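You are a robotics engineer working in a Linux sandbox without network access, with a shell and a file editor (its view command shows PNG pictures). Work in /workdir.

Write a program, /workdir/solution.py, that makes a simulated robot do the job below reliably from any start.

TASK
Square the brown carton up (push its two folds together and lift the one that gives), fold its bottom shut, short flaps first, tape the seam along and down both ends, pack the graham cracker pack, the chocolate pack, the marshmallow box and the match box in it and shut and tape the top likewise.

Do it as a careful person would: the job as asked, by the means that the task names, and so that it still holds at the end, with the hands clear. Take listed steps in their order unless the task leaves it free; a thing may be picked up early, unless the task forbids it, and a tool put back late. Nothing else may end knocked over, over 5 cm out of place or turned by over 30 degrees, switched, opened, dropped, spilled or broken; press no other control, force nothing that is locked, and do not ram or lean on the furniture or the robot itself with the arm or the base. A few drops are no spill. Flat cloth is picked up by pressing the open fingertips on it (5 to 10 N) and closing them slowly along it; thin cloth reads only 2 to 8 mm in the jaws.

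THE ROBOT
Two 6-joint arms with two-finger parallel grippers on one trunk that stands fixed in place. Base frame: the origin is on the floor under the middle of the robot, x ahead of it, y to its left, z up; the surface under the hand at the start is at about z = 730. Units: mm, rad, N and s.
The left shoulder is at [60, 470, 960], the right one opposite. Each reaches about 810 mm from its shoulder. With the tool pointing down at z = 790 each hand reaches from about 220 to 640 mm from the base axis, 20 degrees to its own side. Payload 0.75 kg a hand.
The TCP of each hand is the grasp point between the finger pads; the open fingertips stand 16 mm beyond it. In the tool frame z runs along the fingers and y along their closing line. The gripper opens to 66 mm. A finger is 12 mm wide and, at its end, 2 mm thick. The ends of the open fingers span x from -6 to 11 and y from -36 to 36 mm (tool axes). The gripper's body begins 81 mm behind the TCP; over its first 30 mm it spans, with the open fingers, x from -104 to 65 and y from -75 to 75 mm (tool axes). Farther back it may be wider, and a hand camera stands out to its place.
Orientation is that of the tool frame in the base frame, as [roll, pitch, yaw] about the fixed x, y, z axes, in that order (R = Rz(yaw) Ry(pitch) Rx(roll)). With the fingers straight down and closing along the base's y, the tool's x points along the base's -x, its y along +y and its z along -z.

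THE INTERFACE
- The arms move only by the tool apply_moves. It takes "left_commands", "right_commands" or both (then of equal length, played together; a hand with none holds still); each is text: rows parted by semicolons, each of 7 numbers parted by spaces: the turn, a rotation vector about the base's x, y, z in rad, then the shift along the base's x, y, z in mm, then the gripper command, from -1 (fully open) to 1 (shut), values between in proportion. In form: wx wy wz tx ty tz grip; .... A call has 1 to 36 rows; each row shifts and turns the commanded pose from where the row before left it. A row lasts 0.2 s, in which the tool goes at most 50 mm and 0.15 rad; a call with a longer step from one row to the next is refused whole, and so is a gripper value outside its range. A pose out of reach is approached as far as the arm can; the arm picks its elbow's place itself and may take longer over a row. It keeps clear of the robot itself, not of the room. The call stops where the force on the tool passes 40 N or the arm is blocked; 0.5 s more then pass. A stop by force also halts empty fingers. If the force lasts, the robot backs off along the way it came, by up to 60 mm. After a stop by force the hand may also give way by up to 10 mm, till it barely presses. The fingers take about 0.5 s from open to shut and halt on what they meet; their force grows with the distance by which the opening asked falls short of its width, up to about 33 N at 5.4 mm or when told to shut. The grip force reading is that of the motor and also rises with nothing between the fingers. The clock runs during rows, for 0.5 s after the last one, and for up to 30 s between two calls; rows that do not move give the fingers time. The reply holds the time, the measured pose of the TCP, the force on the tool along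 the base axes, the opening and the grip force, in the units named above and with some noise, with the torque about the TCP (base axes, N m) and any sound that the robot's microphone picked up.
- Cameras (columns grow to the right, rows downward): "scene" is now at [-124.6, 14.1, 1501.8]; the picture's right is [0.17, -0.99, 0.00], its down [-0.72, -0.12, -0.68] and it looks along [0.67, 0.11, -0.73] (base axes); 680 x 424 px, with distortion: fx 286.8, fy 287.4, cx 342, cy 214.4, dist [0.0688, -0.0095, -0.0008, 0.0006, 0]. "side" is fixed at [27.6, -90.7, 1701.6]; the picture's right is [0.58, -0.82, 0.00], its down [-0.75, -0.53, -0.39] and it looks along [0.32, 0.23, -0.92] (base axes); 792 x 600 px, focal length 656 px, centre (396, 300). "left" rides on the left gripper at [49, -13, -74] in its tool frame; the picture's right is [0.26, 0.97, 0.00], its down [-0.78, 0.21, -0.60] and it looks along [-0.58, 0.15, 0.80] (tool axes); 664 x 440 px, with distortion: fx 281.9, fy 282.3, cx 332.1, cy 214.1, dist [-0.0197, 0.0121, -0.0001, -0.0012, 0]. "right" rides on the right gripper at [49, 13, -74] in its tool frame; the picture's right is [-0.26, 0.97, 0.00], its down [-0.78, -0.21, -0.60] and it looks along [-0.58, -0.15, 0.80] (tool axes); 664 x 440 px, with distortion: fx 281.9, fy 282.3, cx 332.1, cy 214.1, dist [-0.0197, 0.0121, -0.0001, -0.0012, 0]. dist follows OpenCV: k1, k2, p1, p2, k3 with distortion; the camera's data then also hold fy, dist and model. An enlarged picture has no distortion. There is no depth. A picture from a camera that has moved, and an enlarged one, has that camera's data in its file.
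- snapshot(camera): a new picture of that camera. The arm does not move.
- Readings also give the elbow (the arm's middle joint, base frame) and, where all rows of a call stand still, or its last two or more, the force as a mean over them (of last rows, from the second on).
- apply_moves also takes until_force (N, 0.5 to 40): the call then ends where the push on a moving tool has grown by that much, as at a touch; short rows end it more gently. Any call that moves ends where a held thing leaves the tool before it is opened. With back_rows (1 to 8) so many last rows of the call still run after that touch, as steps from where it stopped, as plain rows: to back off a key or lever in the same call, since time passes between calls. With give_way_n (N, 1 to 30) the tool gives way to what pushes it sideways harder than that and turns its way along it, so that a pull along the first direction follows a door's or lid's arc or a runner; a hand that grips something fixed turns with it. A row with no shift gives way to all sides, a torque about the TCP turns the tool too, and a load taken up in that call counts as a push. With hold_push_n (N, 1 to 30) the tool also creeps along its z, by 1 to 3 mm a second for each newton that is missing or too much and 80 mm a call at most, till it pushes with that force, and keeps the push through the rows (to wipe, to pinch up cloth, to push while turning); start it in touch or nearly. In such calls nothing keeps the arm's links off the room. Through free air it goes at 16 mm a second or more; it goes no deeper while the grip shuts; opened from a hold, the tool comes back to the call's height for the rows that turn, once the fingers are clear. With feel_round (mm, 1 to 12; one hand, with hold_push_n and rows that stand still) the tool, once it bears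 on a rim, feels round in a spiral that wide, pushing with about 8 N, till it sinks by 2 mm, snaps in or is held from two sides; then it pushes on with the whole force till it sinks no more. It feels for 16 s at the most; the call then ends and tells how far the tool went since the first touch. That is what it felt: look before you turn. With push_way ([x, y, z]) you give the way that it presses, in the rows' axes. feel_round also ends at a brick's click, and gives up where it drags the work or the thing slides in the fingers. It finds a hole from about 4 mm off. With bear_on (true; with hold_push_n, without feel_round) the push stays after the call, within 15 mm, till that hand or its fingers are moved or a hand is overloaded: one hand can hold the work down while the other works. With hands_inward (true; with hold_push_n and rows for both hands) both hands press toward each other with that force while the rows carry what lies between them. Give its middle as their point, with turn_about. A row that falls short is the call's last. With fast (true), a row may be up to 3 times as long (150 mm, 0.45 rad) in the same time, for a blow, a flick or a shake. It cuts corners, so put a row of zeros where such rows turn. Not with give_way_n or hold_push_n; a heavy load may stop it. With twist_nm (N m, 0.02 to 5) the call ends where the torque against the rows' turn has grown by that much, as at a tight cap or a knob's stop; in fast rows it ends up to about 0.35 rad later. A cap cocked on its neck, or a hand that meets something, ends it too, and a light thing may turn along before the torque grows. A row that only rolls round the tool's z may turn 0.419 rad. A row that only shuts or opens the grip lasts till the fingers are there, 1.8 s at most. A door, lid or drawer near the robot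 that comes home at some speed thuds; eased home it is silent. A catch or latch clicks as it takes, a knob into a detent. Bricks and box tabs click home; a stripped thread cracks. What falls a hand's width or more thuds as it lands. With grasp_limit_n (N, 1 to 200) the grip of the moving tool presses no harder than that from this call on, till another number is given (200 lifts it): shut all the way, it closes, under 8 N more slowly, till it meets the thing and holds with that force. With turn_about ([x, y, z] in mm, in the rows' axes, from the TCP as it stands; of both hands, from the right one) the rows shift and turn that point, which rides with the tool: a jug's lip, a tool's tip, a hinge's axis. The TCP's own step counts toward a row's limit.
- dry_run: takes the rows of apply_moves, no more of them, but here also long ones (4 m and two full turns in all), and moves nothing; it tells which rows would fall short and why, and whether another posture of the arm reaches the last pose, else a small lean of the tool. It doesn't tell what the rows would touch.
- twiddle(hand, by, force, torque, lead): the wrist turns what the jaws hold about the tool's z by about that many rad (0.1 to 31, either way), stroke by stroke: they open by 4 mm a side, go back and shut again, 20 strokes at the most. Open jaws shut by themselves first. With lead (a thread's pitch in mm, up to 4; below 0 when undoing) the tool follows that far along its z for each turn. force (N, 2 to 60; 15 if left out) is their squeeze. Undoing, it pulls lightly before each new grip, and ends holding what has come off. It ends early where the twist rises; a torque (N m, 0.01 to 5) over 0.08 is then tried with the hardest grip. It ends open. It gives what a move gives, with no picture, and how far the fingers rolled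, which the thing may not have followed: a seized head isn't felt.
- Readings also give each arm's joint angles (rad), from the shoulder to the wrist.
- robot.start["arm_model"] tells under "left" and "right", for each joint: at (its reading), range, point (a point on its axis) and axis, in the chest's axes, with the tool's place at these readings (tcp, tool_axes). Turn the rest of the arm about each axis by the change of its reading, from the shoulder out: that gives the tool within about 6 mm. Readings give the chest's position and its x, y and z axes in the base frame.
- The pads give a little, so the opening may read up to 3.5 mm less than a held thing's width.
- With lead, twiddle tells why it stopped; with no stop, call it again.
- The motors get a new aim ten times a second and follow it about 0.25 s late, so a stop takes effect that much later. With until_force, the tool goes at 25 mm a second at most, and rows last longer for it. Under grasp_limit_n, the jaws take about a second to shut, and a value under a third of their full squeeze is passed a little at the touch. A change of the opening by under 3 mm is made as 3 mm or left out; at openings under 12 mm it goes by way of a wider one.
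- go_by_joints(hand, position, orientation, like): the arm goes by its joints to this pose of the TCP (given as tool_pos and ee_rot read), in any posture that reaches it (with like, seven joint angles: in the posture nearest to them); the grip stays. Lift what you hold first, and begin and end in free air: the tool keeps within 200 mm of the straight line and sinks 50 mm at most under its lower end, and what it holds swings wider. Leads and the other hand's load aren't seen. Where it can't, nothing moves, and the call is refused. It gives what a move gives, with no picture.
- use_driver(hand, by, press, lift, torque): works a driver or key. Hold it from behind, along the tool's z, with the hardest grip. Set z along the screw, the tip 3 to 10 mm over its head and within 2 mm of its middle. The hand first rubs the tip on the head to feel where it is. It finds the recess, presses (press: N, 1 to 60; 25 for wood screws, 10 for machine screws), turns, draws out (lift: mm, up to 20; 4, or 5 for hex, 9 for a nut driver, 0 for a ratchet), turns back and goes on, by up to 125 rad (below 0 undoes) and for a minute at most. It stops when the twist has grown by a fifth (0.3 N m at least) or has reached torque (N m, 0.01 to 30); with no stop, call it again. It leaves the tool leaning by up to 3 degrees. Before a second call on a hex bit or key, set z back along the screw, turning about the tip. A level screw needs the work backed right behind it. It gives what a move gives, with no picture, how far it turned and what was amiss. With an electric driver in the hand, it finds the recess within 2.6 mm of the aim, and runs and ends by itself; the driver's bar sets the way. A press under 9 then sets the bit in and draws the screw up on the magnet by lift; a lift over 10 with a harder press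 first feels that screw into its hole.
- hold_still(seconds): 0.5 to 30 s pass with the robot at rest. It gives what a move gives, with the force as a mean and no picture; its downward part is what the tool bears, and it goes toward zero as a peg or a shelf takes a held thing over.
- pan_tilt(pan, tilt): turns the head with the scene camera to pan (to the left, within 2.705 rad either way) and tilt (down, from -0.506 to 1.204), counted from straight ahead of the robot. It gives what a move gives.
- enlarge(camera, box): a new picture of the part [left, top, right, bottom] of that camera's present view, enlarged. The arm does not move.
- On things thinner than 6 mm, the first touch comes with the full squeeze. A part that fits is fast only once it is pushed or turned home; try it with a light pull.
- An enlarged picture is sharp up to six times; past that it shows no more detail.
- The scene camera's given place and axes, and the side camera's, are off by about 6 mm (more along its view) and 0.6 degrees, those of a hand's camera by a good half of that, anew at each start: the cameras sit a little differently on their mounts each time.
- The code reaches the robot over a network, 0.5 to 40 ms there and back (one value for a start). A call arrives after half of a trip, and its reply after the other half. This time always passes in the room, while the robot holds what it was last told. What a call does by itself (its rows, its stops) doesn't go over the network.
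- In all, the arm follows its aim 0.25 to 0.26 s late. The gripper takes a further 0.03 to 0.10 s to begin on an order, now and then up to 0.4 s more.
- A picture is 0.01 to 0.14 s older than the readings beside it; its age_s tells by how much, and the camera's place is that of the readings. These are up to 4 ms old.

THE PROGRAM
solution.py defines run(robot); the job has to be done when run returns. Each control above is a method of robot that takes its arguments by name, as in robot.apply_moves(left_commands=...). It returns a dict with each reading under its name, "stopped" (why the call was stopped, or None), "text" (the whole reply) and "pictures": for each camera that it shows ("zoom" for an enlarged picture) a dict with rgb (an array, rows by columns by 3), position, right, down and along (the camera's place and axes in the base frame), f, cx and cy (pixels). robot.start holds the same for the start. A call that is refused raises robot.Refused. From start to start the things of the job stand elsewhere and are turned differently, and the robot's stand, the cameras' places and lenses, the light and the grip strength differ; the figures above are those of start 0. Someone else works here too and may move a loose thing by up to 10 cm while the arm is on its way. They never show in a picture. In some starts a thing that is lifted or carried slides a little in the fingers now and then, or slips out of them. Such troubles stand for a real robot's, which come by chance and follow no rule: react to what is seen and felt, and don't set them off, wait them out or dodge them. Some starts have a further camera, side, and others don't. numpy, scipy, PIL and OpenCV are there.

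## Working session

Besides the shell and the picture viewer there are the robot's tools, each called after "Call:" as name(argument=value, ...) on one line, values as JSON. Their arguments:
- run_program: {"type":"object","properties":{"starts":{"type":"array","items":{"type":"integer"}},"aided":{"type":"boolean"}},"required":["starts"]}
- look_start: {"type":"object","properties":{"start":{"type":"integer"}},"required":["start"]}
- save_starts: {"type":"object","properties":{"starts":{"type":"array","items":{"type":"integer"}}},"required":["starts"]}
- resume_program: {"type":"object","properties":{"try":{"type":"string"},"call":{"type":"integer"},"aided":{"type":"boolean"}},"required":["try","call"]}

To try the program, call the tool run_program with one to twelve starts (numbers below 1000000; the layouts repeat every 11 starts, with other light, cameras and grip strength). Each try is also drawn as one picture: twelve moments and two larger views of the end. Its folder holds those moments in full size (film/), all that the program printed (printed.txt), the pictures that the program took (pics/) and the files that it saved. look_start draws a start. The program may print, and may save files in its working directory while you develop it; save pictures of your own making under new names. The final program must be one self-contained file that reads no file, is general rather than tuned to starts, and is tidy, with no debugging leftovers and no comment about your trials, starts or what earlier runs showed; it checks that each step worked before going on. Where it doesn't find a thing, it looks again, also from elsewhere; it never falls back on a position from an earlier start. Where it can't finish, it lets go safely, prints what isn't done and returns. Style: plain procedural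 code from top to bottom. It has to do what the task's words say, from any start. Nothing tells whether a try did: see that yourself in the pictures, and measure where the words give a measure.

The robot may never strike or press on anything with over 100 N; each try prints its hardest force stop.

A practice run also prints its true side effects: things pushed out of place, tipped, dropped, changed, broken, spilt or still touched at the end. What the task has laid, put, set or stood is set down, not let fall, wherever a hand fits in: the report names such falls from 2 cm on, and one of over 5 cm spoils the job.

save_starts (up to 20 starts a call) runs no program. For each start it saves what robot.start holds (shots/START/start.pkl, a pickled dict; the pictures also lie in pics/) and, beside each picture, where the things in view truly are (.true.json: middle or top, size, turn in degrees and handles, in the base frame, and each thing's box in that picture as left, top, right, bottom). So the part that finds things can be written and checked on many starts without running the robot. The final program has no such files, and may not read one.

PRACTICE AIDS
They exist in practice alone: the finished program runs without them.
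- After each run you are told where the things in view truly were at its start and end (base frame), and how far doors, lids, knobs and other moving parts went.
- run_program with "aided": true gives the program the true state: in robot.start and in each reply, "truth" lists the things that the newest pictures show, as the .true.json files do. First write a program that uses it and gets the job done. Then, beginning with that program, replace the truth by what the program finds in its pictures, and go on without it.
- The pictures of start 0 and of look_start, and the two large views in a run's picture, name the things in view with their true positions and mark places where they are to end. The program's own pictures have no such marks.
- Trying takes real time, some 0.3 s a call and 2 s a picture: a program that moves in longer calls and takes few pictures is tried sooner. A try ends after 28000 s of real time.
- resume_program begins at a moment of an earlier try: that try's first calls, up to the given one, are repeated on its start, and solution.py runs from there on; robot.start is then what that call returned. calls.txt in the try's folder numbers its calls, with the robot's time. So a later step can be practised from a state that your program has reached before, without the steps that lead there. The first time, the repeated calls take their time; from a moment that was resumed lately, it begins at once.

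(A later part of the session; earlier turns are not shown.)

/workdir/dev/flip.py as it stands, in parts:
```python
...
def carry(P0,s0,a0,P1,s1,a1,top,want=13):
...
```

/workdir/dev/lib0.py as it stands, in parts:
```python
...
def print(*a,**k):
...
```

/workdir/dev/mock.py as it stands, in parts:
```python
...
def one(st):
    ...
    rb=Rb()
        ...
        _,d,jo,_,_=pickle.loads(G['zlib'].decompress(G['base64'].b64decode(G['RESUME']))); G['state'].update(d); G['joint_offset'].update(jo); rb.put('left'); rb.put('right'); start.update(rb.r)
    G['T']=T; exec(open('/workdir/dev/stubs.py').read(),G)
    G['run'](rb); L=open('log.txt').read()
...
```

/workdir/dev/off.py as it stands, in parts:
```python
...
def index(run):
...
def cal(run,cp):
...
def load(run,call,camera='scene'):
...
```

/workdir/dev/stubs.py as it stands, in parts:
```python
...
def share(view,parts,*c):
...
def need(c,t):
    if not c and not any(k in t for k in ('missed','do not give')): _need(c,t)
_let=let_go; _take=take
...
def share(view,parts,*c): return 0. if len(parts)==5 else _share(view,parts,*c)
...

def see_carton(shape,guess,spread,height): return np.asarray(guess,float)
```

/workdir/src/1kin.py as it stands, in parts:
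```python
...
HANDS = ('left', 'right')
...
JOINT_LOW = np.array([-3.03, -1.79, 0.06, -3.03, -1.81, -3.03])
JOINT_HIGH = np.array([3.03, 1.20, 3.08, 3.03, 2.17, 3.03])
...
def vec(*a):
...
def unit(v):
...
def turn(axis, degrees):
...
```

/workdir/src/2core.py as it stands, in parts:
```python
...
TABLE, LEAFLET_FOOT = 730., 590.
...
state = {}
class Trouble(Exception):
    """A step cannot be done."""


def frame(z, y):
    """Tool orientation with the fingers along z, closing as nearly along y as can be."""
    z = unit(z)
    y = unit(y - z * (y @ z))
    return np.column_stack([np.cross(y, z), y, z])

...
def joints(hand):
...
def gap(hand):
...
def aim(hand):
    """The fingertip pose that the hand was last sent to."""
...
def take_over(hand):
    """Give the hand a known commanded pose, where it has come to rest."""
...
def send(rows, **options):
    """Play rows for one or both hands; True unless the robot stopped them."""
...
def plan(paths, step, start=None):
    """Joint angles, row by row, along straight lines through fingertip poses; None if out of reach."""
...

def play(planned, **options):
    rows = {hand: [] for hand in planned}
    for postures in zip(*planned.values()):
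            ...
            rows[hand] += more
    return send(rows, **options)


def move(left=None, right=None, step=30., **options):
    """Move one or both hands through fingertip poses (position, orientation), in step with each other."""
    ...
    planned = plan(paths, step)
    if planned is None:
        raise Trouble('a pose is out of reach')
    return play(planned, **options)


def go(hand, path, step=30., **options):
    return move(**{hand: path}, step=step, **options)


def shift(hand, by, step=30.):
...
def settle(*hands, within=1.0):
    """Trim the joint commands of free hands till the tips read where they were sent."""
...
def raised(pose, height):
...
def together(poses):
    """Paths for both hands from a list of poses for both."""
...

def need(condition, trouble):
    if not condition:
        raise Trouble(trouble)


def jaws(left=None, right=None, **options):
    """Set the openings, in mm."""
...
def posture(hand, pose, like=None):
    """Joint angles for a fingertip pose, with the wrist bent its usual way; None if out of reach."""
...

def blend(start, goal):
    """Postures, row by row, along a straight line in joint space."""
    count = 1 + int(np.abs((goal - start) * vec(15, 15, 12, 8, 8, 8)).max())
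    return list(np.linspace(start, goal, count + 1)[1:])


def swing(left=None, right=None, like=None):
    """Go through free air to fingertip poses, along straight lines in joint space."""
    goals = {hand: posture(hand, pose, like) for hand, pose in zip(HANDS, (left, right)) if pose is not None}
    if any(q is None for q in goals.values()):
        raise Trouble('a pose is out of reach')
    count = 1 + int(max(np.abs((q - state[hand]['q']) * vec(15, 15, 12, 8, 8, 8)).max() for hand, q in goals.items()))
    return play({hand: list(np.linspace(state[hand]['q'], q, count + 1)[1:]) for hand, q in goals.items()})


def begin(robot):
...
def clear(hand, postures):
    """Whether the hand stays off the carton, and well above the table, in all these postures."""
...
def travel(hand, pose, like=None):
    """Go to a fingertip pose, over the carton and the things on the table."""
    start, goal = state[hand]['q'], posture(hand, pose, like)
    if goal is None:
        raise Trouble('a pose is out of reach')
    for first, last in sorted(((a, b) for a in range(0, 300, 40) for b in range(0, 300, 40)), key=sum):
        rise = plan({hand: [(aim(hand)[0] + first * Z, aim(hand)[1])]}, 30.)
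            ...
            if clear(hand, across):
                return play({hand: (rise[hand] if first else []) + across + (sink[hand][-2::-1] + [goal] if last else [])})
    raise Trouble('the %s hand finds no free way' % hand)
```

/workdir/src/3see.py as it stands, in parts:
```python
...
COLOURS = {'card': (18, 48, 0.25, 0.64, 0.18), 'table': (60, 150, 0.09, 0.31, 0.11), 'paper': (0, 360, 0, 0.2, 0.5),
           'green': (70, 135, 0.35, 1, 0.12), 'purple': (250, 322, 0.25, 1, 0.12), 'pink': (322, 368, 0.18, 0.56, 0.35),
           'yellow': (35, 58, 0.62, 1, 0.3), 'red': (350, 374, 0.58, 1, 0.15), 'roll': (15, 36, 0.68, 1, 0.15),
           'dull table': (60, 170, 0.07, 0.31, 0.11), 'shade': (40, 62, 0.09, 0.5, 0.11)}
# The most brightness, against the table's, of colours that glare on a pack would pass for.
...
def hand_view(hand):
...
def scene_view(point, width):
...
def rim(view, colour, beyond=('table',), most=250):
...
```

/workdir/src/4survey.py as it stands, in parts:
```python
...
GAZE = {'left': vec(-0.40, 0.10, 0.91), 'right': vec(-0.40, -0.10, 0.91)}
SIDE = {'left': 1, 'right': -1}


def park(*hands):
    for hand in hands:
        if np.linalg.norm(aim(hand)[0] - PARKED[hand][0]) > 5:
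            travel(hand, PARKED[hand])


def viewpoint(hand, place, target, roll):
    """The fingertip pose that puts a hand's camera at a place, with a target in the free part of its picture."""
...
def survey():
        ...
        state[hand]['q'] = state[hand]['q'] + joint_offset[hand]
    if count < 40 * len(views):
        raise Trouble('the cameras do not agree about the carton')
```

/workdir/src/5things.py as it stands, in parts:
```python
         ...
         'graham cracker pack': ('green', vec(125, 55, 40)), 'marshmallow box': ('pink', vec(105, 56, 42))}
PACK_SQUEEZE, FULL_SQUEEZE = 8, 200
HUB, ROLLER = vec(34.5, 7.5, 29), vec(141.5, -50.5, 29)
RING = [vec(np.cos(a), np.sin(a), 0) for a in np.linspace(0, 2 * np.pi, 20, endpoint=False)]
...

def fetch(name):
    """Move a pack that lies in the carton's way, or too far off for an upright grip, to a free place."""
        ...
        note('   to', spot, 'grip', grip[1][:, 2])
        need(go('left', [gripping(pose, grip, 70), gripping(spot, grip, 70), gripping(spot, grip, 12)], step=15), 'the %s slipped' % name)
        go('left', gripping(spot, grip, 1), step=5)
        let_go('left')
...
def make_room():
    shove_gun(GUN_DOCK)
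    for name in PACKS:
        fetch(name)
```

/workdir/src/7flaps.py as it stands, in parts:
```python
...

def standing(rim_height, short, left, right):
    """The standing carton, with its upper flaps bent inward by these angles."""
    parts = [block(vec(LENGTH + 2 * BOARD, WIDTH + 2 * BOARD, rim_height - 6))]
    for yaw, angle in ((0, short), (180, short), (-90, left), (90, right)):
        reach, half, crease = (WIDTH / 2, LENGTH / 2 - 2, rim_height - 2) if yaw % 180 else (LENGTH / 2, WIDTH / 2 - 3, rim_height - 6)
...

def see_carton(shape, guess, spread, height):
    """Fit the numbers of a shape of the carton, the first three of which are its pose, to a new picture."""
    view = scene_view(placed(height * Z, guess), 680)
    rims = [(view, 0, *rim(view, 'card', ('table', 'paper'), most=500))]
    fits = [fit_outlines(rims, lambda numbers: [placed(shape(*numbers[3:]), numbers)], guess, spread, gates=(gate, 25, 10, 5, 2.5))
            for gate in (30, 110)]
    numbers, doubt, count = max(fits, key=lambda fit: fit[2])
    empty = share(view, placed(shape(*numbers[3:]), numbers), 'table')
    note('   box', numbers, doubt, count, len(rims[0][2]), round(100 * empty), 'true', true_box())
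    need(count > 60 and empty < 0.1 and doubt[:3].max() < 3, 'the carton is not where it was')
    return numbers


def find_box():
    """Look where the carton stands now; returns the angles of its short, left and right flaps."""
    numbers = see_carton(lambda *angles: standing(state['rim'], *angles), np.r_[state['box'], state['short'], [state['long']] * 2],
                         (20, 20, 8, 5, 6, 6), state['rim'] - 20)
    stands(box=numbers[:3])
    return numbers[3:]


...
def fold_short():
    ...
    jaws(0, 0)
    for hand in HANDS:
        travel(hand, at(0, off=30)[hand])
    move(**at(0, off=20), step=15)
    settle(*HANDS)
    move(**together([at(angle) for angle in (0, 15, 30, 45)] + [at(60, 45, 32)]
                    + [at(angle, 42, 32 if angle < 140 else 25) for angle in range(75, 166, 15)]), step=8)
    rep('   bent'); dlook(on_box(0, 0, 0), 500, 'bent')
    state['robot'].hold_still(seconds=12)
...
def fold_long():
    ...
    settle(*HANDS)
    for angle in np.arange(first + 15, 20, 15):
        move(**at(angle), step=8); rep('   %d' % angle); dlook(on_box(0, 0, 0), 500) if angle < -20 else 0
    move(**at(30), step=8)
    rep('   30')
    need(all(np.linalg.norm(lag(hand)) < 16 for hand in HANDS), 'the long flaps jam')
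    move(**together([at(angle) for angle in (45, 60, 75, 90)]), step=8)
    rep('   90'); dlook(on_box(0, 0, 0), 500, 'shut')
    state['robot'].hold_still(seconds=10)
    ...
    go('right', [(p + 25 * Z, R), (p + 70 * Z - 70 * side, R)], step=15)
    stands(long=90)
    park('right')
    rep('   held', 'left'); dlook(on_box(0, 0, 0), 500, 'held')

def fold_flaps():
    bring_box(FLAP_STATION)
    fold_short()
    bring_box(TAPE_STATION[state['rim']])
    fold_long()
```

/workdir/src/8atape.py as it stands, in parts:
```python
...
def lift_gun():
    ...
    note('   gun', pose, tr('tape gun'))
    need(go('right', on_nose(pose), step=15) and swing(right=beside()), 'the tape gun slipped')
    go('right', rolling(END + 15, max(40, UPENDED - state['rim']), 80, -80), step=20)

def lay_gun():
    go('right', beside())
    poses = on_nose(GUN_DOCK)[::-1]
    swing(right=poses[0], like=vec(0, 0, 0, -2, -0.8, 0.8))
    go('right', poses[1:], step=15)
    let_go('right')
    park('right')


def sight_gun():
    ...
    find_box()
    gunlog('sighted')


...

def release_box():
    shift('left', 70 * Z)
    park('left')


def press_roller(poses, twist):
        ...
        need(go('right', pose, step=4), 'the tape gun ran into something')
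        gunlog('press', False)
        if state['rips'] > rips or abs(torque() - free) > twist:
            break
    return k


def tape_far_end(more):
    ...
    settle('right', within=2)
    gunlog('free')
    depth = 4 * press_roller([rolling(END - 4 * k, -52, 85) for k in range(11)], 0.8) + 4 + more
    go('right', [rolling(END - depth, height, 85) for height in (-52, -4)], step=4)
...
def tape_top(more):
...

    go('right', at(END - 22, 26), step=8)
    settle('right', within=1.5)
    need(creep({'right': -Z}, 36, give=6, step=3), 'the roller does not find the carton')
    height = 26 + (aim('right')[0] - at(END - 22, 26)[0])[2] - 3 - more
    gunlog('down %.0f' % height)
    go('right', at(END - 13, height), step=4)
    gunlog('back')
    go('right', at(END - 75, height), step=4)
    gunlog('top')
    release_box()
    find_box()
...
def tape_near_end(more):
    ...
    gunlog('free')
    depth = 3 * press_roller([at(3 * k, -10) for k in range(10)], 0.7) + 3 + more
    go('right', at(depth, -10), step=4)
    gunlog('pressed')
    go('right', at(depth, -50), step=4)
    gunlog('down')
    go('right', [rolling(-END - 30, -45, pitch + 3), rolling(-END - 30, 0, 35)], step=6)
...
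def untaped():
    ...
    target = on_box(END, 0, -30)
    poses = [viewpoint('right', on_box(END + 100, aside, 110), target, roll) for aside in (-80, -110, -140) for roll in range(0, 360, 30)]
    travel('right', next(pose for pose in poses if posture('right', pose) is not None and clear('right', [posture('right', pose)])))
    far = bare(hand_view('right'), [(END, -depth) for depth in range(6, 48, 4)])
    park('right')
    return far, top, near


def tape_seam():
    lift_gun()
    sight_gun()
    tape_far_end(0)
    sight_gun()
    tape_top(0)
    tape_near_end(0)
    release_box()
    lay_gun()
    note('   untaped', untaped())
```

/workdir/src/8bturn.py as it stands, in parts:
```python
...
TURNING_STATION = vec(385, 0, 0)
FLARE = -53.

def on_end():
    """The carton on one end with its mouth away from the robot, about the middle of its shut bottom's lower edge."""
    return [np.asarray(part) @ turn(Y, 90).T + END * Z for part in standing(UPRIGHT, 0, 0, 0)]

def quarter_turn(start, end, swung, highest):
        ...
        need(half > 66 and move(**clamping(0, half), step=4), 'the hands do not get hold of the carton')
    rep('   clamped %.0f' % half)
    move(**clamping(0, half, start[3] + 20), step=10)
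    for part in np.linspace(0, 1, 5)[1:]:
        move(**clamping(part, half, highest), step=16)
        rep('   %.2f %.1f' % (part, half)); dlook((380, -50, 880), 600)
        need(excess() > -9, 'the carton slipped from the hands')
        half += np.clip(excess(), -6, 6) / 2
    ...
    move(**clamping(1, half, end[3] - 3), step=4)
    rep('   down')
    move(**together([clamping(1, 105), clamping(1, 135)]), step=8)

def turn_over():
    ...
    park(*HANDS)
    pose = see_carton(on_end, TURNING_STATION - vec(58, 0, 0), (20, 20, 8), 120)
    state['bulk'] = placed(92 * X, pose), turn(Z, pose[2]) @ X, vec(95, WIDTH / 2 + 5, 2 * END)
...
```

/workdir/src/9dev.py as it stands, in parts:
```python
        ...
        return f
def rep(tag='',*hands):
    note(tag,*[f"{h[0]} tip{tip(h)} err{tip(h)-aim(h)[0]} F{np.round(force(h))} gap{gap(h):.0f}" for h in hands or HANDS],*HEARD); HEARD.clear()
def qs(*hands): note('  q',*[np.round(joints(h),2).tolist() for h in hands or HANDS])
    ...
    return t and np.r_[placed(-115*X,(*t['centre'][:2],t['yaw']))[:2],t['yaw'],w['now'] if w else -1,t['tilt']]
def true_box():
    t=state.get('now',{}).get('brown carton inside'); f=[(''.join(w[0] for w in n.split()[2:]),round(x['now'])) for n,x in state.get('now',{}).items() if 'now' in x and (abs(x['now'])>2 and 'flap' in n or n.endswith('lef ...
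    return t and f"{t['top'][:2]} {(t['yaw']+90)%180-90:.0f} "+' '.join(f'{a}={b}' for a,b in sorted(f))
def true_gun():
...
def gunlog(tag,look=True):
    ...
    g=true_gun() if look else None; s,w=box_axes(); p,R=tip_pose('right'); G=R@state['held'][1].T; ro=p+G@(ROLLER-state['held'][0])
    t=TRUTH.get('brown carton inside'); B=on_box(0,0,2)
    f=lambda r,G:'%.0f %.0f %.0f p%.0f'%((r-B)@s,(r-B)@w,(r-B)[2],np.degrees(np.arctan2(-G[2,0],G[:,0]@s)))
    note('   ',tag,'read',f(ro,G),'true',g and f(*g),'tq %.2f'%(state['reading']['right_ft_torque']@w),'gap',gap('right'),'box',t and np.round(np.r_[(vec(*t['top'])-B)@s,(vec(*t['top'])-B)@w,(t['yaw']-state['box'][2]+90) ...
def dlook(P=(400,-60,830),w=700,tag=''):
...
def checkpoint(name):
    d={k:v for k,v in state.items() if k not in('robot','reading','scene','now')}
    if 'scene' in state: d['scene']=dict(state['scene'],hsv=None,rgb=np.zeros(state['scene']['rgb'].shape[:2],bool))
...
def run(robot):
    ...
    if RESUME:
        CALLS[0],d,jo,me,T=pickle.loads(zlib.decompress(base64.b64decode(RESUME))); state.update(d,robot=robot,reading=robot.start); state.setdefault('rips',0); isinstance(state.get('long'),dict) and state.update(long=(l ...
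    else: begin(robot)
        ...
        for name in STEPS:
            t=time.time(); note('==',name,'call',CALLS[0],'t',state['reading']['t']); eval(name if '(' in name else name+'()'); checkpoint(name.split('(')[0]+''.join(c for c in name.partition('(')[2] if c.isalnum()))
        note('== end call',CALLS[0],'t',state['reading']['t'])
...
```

View /workdir/pics/m.png

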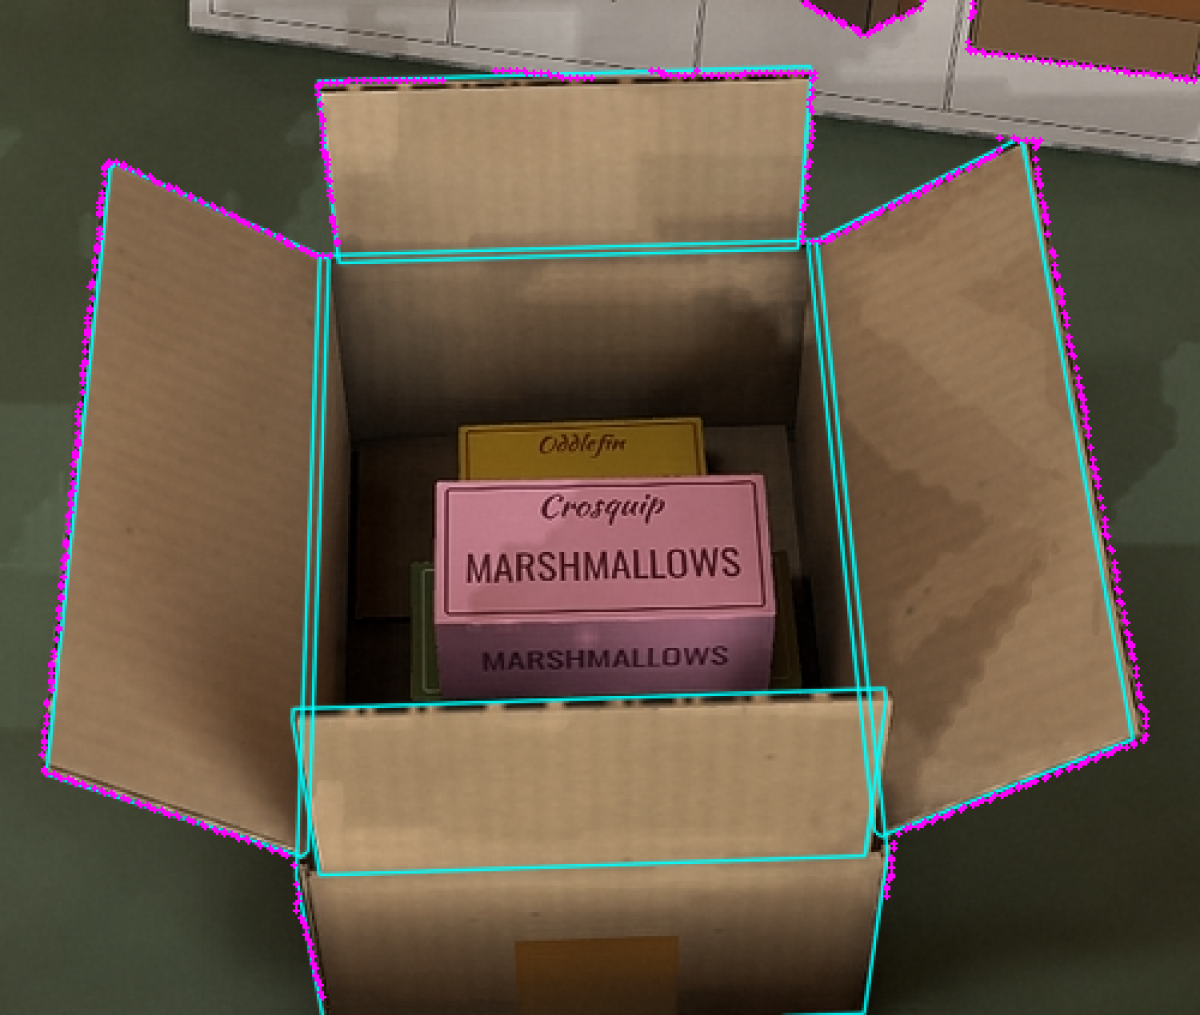

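```bash
cd /workdir; cat > /tmp/t.py <<'E'
exec(open('dev/off.py').read())
def note(*a): pass
import re
for run,cp,calls in (('091','pack',[(426,0,-53),(477,0,-53),(520,0,-53),(563,0,-53),(604,0,-53),(610,0,-53)]),('089','flare',[(395,0,0),(409,0,0)]),('092','fold_flaps',None),('085','fold_flaps',None)):
    cal(run,cp); ix=index(run)
    if calls is None: print(run,[(k,r[1],'brown carton inside' in r[3]) for k,r in ix.items() if r[1]=='scene'][:12]); continue
    for c,short,long in calls:
        v=load(run,c); t=state['now']['brown carton inside']; true=vec(*t['top'][:2],t['yaw'])
        rims=[(v,0,*rim(v,'card',('table','paper'),most=500))]
        n,d,cnt=fit_outlines(rims,lambda p:[placed(standing(UPRIGHT,short,long,long),p)],true+vec(4,-4,1),(20,20,8),gates=(30,25,10,5,2.5))
        o=''
        if c>=604:
            m=[('pink',('inside',),[block(PACKS['marshmallow box'][1])+44*Z])]
            COLOURS['inside']=(12,140,.2,1,.02)
            r=[(v,0,*rim(v,'pink',('inside',)))]
            o=fit_outlines(r,lambda p:[placed(m[0][2],p)],vec(370,-8,90),(20,20,10))
        print(run,c,n-true,d,cnt,o)
E
python3 /tmp/t.py
```

```text
091 426 [ 0.2 -3.  -0.2] [0.5 1.  0.3] 147 
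091 477 [-0.4 -1.1 -0.7] [0.5 0.5 0.2] 202 
091 520 [-0.5 -0.8 -0.7] [0.5 0.5 0.2] 201 
091 563 [-0.4 -0.8 -0.7] [0.5 0.5 0.2] 204 
091 604 [-0.5 -6.   0.3] [0.4 0.3 0.2] 240 (array([380.5, -17.2,  89.6]), array([0.8, 0.4, 1. ]), 151)
091 610 [-0.5 -0.7 -0.6] [0.3 0.3 0.1] 287 (array([373. , -15.8,  90.1]), array([0.5, 0.4, 0.8]), 147)
089 395 [ 1.6 -2.4  0.1] [0.8 0.4 0.3] 203 
089 409 [ 0.4 -3.3 -0.8] [1.2 0.5 0.3] 181 
092 [(611, 'scene', True), (625, 'scene', True), (641, 'scene', True), (652, 'scene', True), (658, 'scene', True), (673, 'scene', False), (682, 'scene', False), (684, 'scene', False), (686, 'scene', False), (692, 'scene', False), (699, 'scene', False), (700, 'scene', False)]
085 [(166, 'scene', True), (178, 'scene', True), (184, 'scene', True), (196, 'scene', True), (206, 'scene', True), (213, 'scene', True)]
```

```bash
cd /workdir; python3 - <<'E'
def sub(p,*pairs):
    s=open(p).read()
    for a,b in pairs:
        assert s.count(a)==1,(p,a,s.count(a))
        s=s.replace(a,b)
    open(p,'w').write(s)
sub('src/2core.py',
('''            for hand in HANDS:
                take_over(hand)
            return False
''','''            state['halted'] = state['reading']['stopped']
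            for hand in HANDS:
                take_over(hand)
            return False
'''),
('''def play(planned, **options):
    rows''','''def play(planned, tries=3):
    """Go through planned postures; where the arm merely fell short of one, go on from the next."""
    rows'''),
('''    return send(rows, **options)


def move(left=None, right=None, step=30., **options):''','''    if send(rows):
        return True
    if state['halted'] or tries == 1:
        return False
    reached = np.argmin(sum(np.abs(np.array(planned[hand]) - joints(hand)).sum(axis=1) for hand in planned))
    return play({hand: postures[reached + 1:] or postures[-1:] for hand, postures in planned.items()}, tries - 1)


def move(left=None, right=None, step=30.):'''),
('''    if planned is None:
        raise Trouble('a pose is out of reach')
    return play(planned, **options)


def go(hand, path, step=30., **options):
    return move(**{hand: path}, step=step, **options)
''','''    need(planned, 'a pose is out of reach')
    return play(planned)


def go(hand, path, step=30.):
    return move(**{hand: path}, step=step)
'''),
('''def need(condition, trouble):
    if not condition:
        raise Trouble(trouble)


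''',''),
('''    """A step cannot be done."""

''','''    """A step cannot be done."""


def need(condition, trouble):
    if not condition:
        raise Trouble(trouble)

'''),
('''    """Postures, row by row, along a straight line in joint space."""
    count = 1 + int(np.abs((goal - start) * vec(15, 15, 12, 8, 8, 8)).max())
    return list(np.linspace(start, goal, count + 1)[1:])


def swing(left=None, right=None, like=None):
    """Go through free air to fingertip poses, along straight lines in joint space."""
    goals = {hand: posture(hand, pose, like) for hand, pose in zip(HANDS, (left, right)) if pose is not None}
    if any(q is None for q in goals.values()):
        raise Trouble('a pose is out of reach')
    count = 1 + int(max(np.abs((q - state[hand]['q']) * vec(15, 15, 12, 8, 8, 8)).max() for hand, q in goals.items()))
    return play({hand: list(np.linspace(state[hand]['q'], q, count + 1)[1:]) for hand, q in goals.items()})
''','''    """Postures, row by row, along a line in joint space; while the wrist passes through straight, the other joints wait."""
    stops = [start, goal]
    if start[4] * goal[4] < 0:
        straight = start + (goal - start) * start[4] / (start[4] - goal[4])
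        stops[1:1] = [np.r_[straight[:4], 0.25 * np.sign(q[4]), straight[5]] for q in stops]
    return [q for a, b in zip(stops, stops[1:])
            for q in np.linspace(a, b, 2 + int(np.abs((b - a) * vec(15, 15, 12, 8, 8, 8)).max()))[1:]]


def swing(hand, pose, like=None):
    """Go through free air to a fingertip pose, along a line in joint space."""
    goal = posture(hand, pose, like)
    need(goal is not None, 'a pose is out of reach')
    return play({hand: blend(state[hand]['q'], goal)})
'''),
('''    if goal is None:
        raise Trouble('a pose is out of reach')
    for first''','''    need(goal is not None, 'a pose is out of reach')
    for first'''),
('''                return play({hand: (rise[hand] if first else []) + across + (sink[hand][-2::-1] + [goal] if last else [])})
''','''                way = (rise[hand] if first else []) + across + (sink[hand][-2::-1] + [goal] if last else [])
                return need(play({hand: way}), 'the %s hand was stopped on its way' % hand)
'''))
sub('src/4survey.py',
('''def viewpoint(''','''def withdraw():
    """Let go, and take both hands up and away."""
    jaws(66, 66, grasp_limit_n=FULL_SQUEEZE)
    for hand in HANDS:
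        p, R = aim(hand)
        ways = ({hand: [(p + way, R)]} for way in (70 * Z, 70 * unit(Z - R[:, 2]), -70 * R[:, 2], 20 * Z))
        if np.linalg.norm(p - PARKED[hand][0]) > 5:
            play(next(filter(None, (plan(way, 12) for way in ways)), {hand: [state[hand]['q']]}))
    park(*HANDS)


def insist(step, *arguments):
    """Do a step that begins with a new look; after trouble, get clear and begin it anew."""
    for _ in range(3):
        try:
            return step(*arguments)
        except Trouble as trouble:
            note('   TROUBLE', repr(trouble), where(trouble)); dlook(w=900, tag='trouble')
            print('Trying again, as %s.' % trouble)
            withdraw()
    return step(*arguments)


def viewpoint('''),
('''SIDE = {'left': 1, 'right': -1}
''','''SIDE = {'left': 1, 'right': -1}
PACK_SQUEEZE, FULL_SQUEEZE = 8, 200
'''),
('''    if count < 40 * len(views):
        raise Trouble('the cameras do not agree about the carton')''','''    need(count > 40 * len(views), 'the cameras do not agree about the carton')'''))
sub('src/5things.py',('''PACK_SQUEEZE, FULL_SQUEEZE = 8, 200
''',''),
('''    shove_gun(GUN_DOCK)
    for name in PACKS:
        fetch(name)''','''    insist(shove_gun, GUN_DOCK)
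    for name in PACKS:
        insist(fetch, name)'''))
sub('src/7flaps.py',
('''def see_carton(shape, guess, spread, height):
    """Fit the numbers of a shape of the carton, the first three of which are its pose, to a new picture."""
    view = scene_view(placed(height * Z, guess), 680)
    rims = [(view, 0, *rim(view, 'card', ('table', 'paper'), most=500))]
    fits = [fit_outlines(rims, lambda numbers: [placed(shape(*numbers[3:]), numbers)], guess, spread, gates=(gate, 25, 10, 5, 2.5))
            for gate in (30, 110)]
    numbers, doubt, count = max(fits, key=lambda fit: fit[2])
    empty = share(view, placed(shape(*numbers[3:]), numbers), 'table')
    note('   box', numbers, doubt, count, len(rims[0][2]), round(100 * empty), 'true', true_box())
    need(count > 60 and empty < 0.1 and doubt[:3].max() < 3, 'the carton is not where it was')
    return numbers
''','''def see_carton(parts, guess, height):
    """The pose of the carton, which has the shape of these parts, in a new picture."""
    view = state['view'] = scene_view(placed(height * Z, guess), 680)
    rims = [(view, 0, *rim(view, 'card', ('table', 'paper'), most=500))]
    fits = [fit_outlines(rims, lambda pose: [placed(parts, pose)], guess, (20, 20, 8), gates=(gate, 25, 10, 5, 3)) for gate in (30, 110)]
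    pose, doubt, count = max(fits, key=lambda fit: fit[2])
    empty = share(view, placed(parts, pose), 'table')
    note('   box', pose, doubt, count, len(rims[0][2]), round(100 * empty), 'true', true_box())
    need(count > 60 and empty < 0.1 and doubt.max() < 3, 'the carton is not where it was')
    return pose
'''),
('''    """Look where the carton stands now; returns the angles of its short, left and right flaps."""
    numbers = see_carton(lambda *angles: standing(state['rim'], *angles), np.r_[state['box'], state['short'], [state['long']] * 2],
                         (20, 20, 8, 5, 6, 6), state['rim'] - 20)
    stands(box=numbers[:3])
    return numbers[3:]
''','''    """Look where the carton stands now."""
    stands(box=see_carton(standing(state['rim'], state['short'], state['long']), state['box'], state['rim'] - 20))
'''),
("def standing(rim_height, short, left, right):","def standing(rim_height, short, long):"),
("(-90, left), (90, right))","(-90, long), (90, long))"),
("rep('   bent'); dlook(on_box(0, 0, 0), 500, 'bent')","rep('   bent')"),
('''    for angle in np.arange(first + 15, 20, 15):
        move(**at(angle), step=8); rep('   %d' % angle); dlook(on_box(0, 0, 0), 500) if angle < -20 else 0
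    move(**at(30), step=8)
''','''    move(**together([at(angle) for angle in np.linspace(first, 30, 8)[1:]]), step=8)
'''),
("rep('   90'); dlook(on_box(0, 0, 0), 500, 'shut')","rep('   90')"),
('''    stands(long=90)
''','''    stands(long=90, tacked=False)
'''),
('''def fold_flaps():
    bring_box(FLAP_STATION)
    fold_short()
    bring_box(TAPE_STATION[state['rim']])
    fold_long()''','''def fold_flaps():
    bring_box(FLAP_STATION)
    fold_short()
    bring_box(TAPE_STATION[state['rim']])
    fold_long()'''))
sub('src/8atape.py',
("swing(right=beside())","swing('right', beside())"),
("swing(right=poses[0], like=vec(0, 0, 0, -2, -0.8, 0.8))","swing('right', poses[0], vec(0, 0, 0, -2, -0.8, 0.8))"),
("    gunlog('sighted')\n","    gunlog('sighted', False)\n"),
("    gunlog('free')\n    depth = 4","    depth = 4"),
("    gunlog('down %.0f' % height)\n    go('right', at(END - 13, height), step=4)\n    gunlog('back')\n    go('right', at(END - 75, height), step=4)\n    gunlog('top')\n",
 "    gunlog('down %.0f' % height, False)\n    go('right', [at(END - 13, height), at(END - 75, height)], step=4)\n    gunlog('top')\n    state['tacked'] |= state['rips'] > rips\n    need(state['tacked'], 'the tape does not take on the flaps')\n"),
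("    go('right', at(END - 22, 26), step=8)\n","    rips = state['rips']\n    go('right', at(END - 22, 26), step=8)\n"),
("    gunlog('free')\n    depth = 3","    depth = 3"),
("    go('right', at(depth, -10), step=4)\n    gunlog('pressed')\n    go('right', at(depth, -50), step=4)\n","    go('right', [at(depth, -10), at(depth, -50)], step=4)\n"),
("        gunlog('press', False)\n",""),
("    return k\n","    gunlog('press %d' % k, False)\n    return k\n"),
('''    poses = [viewpoint('right', on_box(END + 100, aside, 110), target, roll) for aside in (-80, -110, -140) for roll in range(0, 360, 30)]
    travel('right', next(pose for pose in poses if posture('right', pose) is not None and clear('right', [posture('right', pose)])))
''','''    poses = [viewpoint('right', on_box(END + 100, aside, 110), target, roll) for aside in (-80, -110, -140) for roll in range(0, 360, 30)]
    poses = [pose for pose in poses if ease('right', pose) > 0 and clear('right', [posture('right', pose)])]
    need(poses, 'the far end cannot be seen')
    travel('right', max(poses, key=lambda pose: min(ease('right', pose), 0.25)))
'''),
('''def tape_seam():
    lift_gun()
    sight_gun()
    tape_far_end(0)
    sight_gun()
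    tape_top(0)
    tape_near_end(0)
    release_box()
    lay_gun()
    note('   untaped', untaped())''','''def lay_strip(more):
    """Run the gun up the far end, along the seam and down the near end, pressing by `more` mm further than usual."""
    lift_gun()
    try:
        go('left', holding_down(-45, -22), step=6)
        sight_gun()
        tape_far_end(more)
        sight_gun()
        tape_top(more)
        tape_near_end(more)
        release_box()
    finally:
        lay_gun()


def tape_seam():
    for more in (0, 3, 6, 6):
        try:
            if state['tacked']:
                release_box()
                find_box()
                hold_box(-45)
            lay_strip(more)
            need(not any(untaped()), 'a part of the seam is bare')
            return
        except Trouble as trouble:
            note('   TROUBLE', repr(trouble), where(trouble)); dlook(w=900, tag='trouble')
            print('Taping again, as %s.' % trouble)
    raise Trouble('the tape does not take all along the seam')'''),
('''def release_box():
    shift('left', 70 * Z)
    park('left')''','''def release_box():
    if not parked('left'):
        shift('left', 70 * Z)
        park('left')'''),
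('''def lay_gun():
    go('right', beside())
    poses = on_nose(GUN_DOCK)[::-1]
    swing('right', poses[0], vec(0, 0, 0, -2, -0.8, 0.8))
    go('right', poses[1:], step=15)
''','''def lay_gun():
    p, R = aim('right')
    roller = p + R @ state['held'][1].T @ (ROLLER - state['held'][0])
    go('right', [raised((p, R), max(0, on_box(0, 0, 25)[2] - roller[2])), beside()])
    poses = on_nose(GUN_DOCK)[::-1]
    swing('right', poses[0], vec(0, 0, 0, -2, -0.8, 0.8))
    go('right', poses[1:], step=15)
'''))
sub('src/4survey.py',('''def park(*hands):
    for hand in hands:
        if np.linalg.norm(aim(hand)[0] - PARKED[hand][0]) > 5:
''','''def parked(hand):
    return np.linalg.norm(aim(hand)[0] - PARKED[hand][0]) < 15


def park(*hands):
    for hand in hands:
        if not parked(hand):
'''),("        if np.linalg.norm(p - PARKED[hand][0]) > 5:\n","        if not parked(hand):\n"))
sub('src/2core.py',('''def blend(start''','''def ease(hand, pose):
    """How far, in rad, the joints are from their limits and the elbow from straight at a pose; 0 if out of reach."""
    q = posture(hand, pose)
    return 0 if q is None else min((q - JOINT_LOW).min(), (JOINT_HIGH - q).min(), q[2] - 0.4)


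def blend(start'''))
sub('src/8bturn.py',("standing(UPRIGHT, 0, 0, 0)","standing(UPRIGHT, 0, 0)"),("FLARE = -53.","FLARE = -56."),
("see_carton(on_end, TURNING_STATION - vec(58, 0, 0), (20, 20, 8), 120)","see_carton(on_end(), TURNING_STATION - vec(58, 0, 0), 120)"),
("        rep('   %.2f %.1f' % (part, half)); dlook((380, -50, 880), 600)\n","        note('   part', part, half, excess())\n"),
("    rep('   clamped %.0f' % half)\n",""),("    rep('   down')\n",""))
sub('src/9dev.py',("def rep(tag","def where(e): return ' < '.join(f'{f.name}:{f.lineno}' for f in traceback.extract_tb(e.__traceback__)[:0:-1])\ndef rep(tag"),
("if k not in('robot','reading','scene','now')","if k not in('robot','reading','scene','now','view')"),
("def true_box():\n    t=state.get('now',{}).get('brown carton inside');","def true_box():\n    t=state.get('now',{}).get('brown carton inside') or next(({'top':list(np.round(placed(-81.7*Y*np.sign((turn(Z,c['yaw'])@Y)@(vec(*c['centre'])-placed(0*Z,state['box']))),(*c['centre'][:2],c['yaw'])))),'yaw':c['yaw']} for c in [state.get('now',{}).get('brown carton')] if c and 'box' in state),None);"),
("""f"{t['top'][:2]} {""","""f"{np.array(t['top'][:2])} {"""),
("t=TRUTH.get('brown carton inside'); B=on_box(0,0,2)","B=on_box(0,0,2)"),
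(",'box',t and np.round(np.r_[(vec(*t['top'])-B)@s,(vec(*t['top'])-B)@w,(t['yaw']-state['box'][2]+90)%180-90]),*HEARD)",",*HEARD)"),
("else -53 if","else -56 if"))
sub('dev/stubs.py',("def see_carton(shape,guess,spread,height): return np.asarray(guess,float)","def see_carton(parts,guess,height):\n    state['view']=scene_view(placed(height*Z,guess),680); return np.asarray(guess,float)"),
("'missed','do not give'","'missed','do not give','does not take'"))
E
grep -n "clear(hand, way) and play" src/4survey.py
```

```text
84:                if clear(hand, way) and play({hand: way}):
```

```bash
cd /workdir; grep -n "def insist\|def withdraw\|def lay_strip\|def ease\|def parked\|def where" src/*; cat src/8cpack.py | head -30; python3 dev/build.py :; python3 -W ignore dev/mock.py 8 3
```

```text
src/2core.py:241:def ease(hand, pose):
src/4survey.py:12:def parked(hand):
src/4survey.py:22:def withdraw():
src/4survey.py:33:def insist(step, *arguments):
src/8atape.py:181:def lay_strip(more):
src/9dev.py:22:def where(e): return ' < '.join(f'{f.name}:{f.lineno}' for f in traceback.extract_tb(e.__traceback__)[:0:-1])


# ---------------------------------------------------------------- packing

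FLOOR = 2 * BOARD
# The packs lie across the seam: the low ones at the ends, where the short flaps dip, the tall ones stacked between.
STOWAGE = {'chocolate pack': (-70, 0), 'match box': (70, 0), 'graham cracker pack': (0, 0), 'marshmallow box': (0, 40)}


def way_in(name, pose, grip, about_face):
    """The left hand's poses from a pack on the table to its place; at the ends the hand leans away from the wall."""
    along, bed = STOWAGE[name]
    lean = -20 * np.sign(along)
    attitude = turn(Z, state['box'][2]) @ turn(Y, lean) @ turn(Z, about_face)
    R = attitude @ grip[1]
    aside = 5 * np.sign(R[:, 0] @ box_axes()[1])
    rest = FLOOR + bed + 4 + PACKS[name][1][1] / 2 * abs(np.sin(np.radians(lean))) - state['rim']
    return [gripping(pose, grip, 110), gripping(pose, grip, 175)] + [
        (on_box(along, y, z) + attitude @ grip[0], R) for y, z in ((190, 72), (50, 66), (aside, 15), (aside, rest))]


def stow(name):
    size = PACKS[name][1]
    pose = fetch(name)
    find_box()
    options = []
    for grip in packing_grips(pose, size):
        for about_face in (90, -90):
            start = posture('left', gripping(pose, grip))
            planned = plan({'left': way_in(name, pose, grip, about_face)}, 30, {'left': start})
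8 ok 412 moves 1031.8 s
   tight: fold_short/r r588 j0.27 d204; quarter_turn/l r595 j0.19 d19; quarter_turn/r r548 j0.13 d19; stow/l r594 j0.14 d41;
3 ok 437 moves 1055.1 s
   tight: take/l r584 j0.11 d58; fetch/l r578 j0.13 d145; fold_short/r r588 j0.27 d204; quarter_turn/l r595 j0.19 d19; quarter_turn/r r548 j0.13 d19; stow/l r594 j0.14 d58;
```

```bash
cd /workdir; cat > dev/sub.py <<'E'
def sub(p,*pairs):
    p='/workdir/'+p; s=open(p).read()
    for a,b in pairs:
        assert s.count(a)==1,(p,a,s.count(a))
        s=s.replace(a,b)
    open(p,'w').write(s)
E
cat > src/8cpack.py <<'E'


# ---------------------------------------------------------------- packing

# Each pack's place along the seam and the height of its bed. They lie across the seam: the low ones at the ends,
# where the short flaps dip, and the tall ones stacked between.
STOWAGE = {'chocolate pack': (-70, 7), 'match box': (70, 7), 'graham cracker pack': (0, 4), 'marshmallow box': (0, 44)}


def way_in(name, pose, grip, about_face):
    """The left hand's poses from a pack on the table to its place; at the ends the hand leans away from the wall."""
    along, bed = STOWAGE[name]
    lean = -20 * np.sign(along)
    attitude = turn(Z, state['box'][2]) @ turn(Y, lean) @ turn(Z, about_face)
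    R = attitude @ grip[1]
    aside = 5 * np.sign(R[:, 0] @ box_axes()[1])
    rest = bed + 4 + PACKS[name][1][1] / 2 * abs(np.sin(np.radians(lean))) - state['rim']
    return [gripping(pose, grip, 175)] + [
        (on_box(along, y, z) + attitude @ grip[0], R) for y, z in ((190, 72), (50, 66), (aside, 15), (aside, rest))]


def stow(name):
    size = PACKS[name][1]
    pose = fetch(name)
    bring_box(PACKING_STATION)
    options = []
    for grip in packing_grips(pose, size):
        for about_face in (90, -90):
            start = posture('left', gripping(pose, grip))
            planned = plan({'left': way_in(name, pose, grip, about_face)}, 30, {'left': start})
            if planned:
                options.append((abs(planned['left'][-1][5] - start[5]), grip, about_face))
    need(options, 'there is no way into the carton for the ' + name)
    _, grip, about_face = min(options, key=lambda option: option[0])
    pose = take('left', pack_model(name), pose, grip, size[1], PACK_SQUEEZE)
    note('   pose', pose, tr(name), about_face, grip[1][0, 0])
    *over, mouth, rest = way_in(name, pose, grip, about_face)
    for way, step in ((over + [mouth], 20), (raised(rest, 15), 12), (rest, 5)):
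        carry(name, pose, grip, way, step)
        settle('left')
        hand_view('left') if step == 20 else 0
    rep('   down', 'left')
    jaws(left=66, grasp_limit_n=FULL_SQUEEZE)
    go('left', raised(rest, 30), step=5)
    go('left', raised(rest, 65), step=12); hand_view('left')
    go('left', [mouth, over[-1]], step=20)
    park('left')
    note('   lies', tr(name))


def centre(name):
    """See that the top pack lies midway between the short flaps, which have to pass it."""
    colour, size = PACKS[name]
    bed = STOWAGE[name][1] * Z
    model = [(colour, ('inside',), [block(size) + bed])]
    for _ in range(4):
        find_box()
        goal, seam = state['box'] + 90 * Z, box_axes()[0]
        seen = locate(model, state['view'], goal)
        need(seen is not None, 'the %s is not on the stack' % name)
        note('   off', seen - goal, tr(name))
        if np.abs((placed(block(size), seen) - on_box(0, 0, 0)) @ seam).max() < size[1] / 2 + 6:
            return
        grip = max(((place + bed, R) for place, R in pack_grips(seen, size)), key=lambda grip: ease('left', gripping(seen, grip)))
        pose = take('left', model, seen, grip, size[1], PACK_SQUEEZE)
        go('left', [gripping(pose, grip, 5), gripping(pose + goal - seen, grip, 5), gripping(pose + goal - seen, grip, 2)], step=4)
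        settle('left')
        let_go('left')
        park('left')
    raise Trouble('the %s does not stay in the middle' % name)


def pack():
    insist(flare)
    for name in STOWAGE:
        insist(stow, name)
    insist(centre, name)
E
cat > src/8drun.py <<'E'


# ---------------------------------------------------------------- the job

def tidy_up():
    withdraw()
    if 'gun home' in state:
        insist(shove_gun, state['gun home'])


def run(robot):
    job = [('taking stock', survey), ('making room', make_room), ('squaring the carton up', square),
           ('standing it up', stand_up), ('folding the bottom shut', fold_flaps), ('taping the bottom', tape_seam),
           ('turning it over', turn_over), ('packing it', pack), ('folding the top shut', fold_flaps),
           ('taping the top', tape_seam)]
    begin(robot)
    try:
        while job:
            job[0][1]()
            del job[0]
        print('The carton is packed, shut and taped.')
    except (Trouble, robot.Refused) as trouble:
        print('Stopped, as %s. Not done: %s.' % (trouble, ', '.join(name for name, _ in job)))
    try:
        tidy_up()
    except (Trouble, robot.Refused) as trouble:
        print('Not done: putting the tape gun back, as %s.' % trouble)
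E
python3 - <<'E'
exec(open('/workdir/dev/sub.py').read())
sub('src/3see.py',("'shade': (40, 62, 0.09, 0.5, 0.11)}","'shade': (40, 62, 0.09, 0.5, 0.11), 'inside': (12, 140, 0.3, 1, 0.02)}"),
("'pink': (322, 368, 0.18, 0.56, 0.35)","'pink': (322, 368, 0.18, 0.56, 0.25)"),("'yellow': (35, 58, 0.62, 1, 0.3)","'yellow': (35, 58, 0.62, 1, 0.2)"))
sub('src/5things.py',('''def fetch(name):''','''def carry(name, pose, grip, way, step):
    """Take a pack that was picked up at a pose along a way; if it meets something, put it back."""
    def held():
        return abs(gap('left') - PACKS[name][1][1]) < 6

    try:
        need(go('left', way, step) and held(), 'the %s did not get to its place' % name)
    except Trouble:
        p, R = aim('left')
        if held():
            go('left', [(vec(p[0], p[1], TABLE + 200), R), gripping(pose, grip, 175), gripping(pose, grip, 2)], step=12)
        raise


def fetch(name):'''),
('''        need(go('left', [gripping(pose, grip, 70), gripping(spot, grip, 70), gripping(spot, grip, 12)], step=15), 'the %s slipped' % name)
''','''        carry(name, pose, grip, [gripping(pose, grip, 70), gripping(spot, grip, 70), gripping(spot, grip, 12)], 15)
'''))
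sub('dev/stubs.py',("'missed','do not give'","'missed','did not get to','do not give'"))
E
echo "survey make_room square stand_up fold_flaps tape_seam turn_over pack fold_flaps(*[]) tape_seam(*[]) tidy_up" > dev/steps.txt
python3 - <<'E'
exec(open('/workdir/dev/sub.py').read())
sub('src/9dev.py',("checkpoint(name.split('(')[0]+''.join(c for c in name.partition('(')[2] if c.isalnum()))","checkpoint(name.split('(')[0]+('2' if '(*' in name else ''.join(c for c in name.partition('(')[2] if c.isalnum())))"))
E
python3 dev/build.py :; python3 -W ignore dev/mock.py 8 3 0
```

```text
8 ok 425 moves 1054.3 s
   tight: fold_short/r r588 j0.27 d204; quarter_turn/l r595 j0.19 d19; quarter_turn/r r548 j0.13 d19; carry/l r594 j0.14 d42; stow/l r594 j0.15 d85;
3 ok 450 moves 1074.2 s
   tight: take/l r584 j0.11 d58; carry/l r594 j0.13 d58; fold_short/r r588 j0.27 d204; quarter_turn/l r595 j0.19 d19; quarter_turn/r r548 j0.13 d19; stow/l r594 j0.15 d85;
0 ok 454 moves 1098.6 s
   tight: take/l r584 j0.15 d36; carry/l r594 j0.14 d42; fold_short/r r588 j0.27 d204; quarter_turn/l r595 j0.19 d19; quarter_turn/r r548 j0.13 d19; stow/l r594 j0.15 d85;
```

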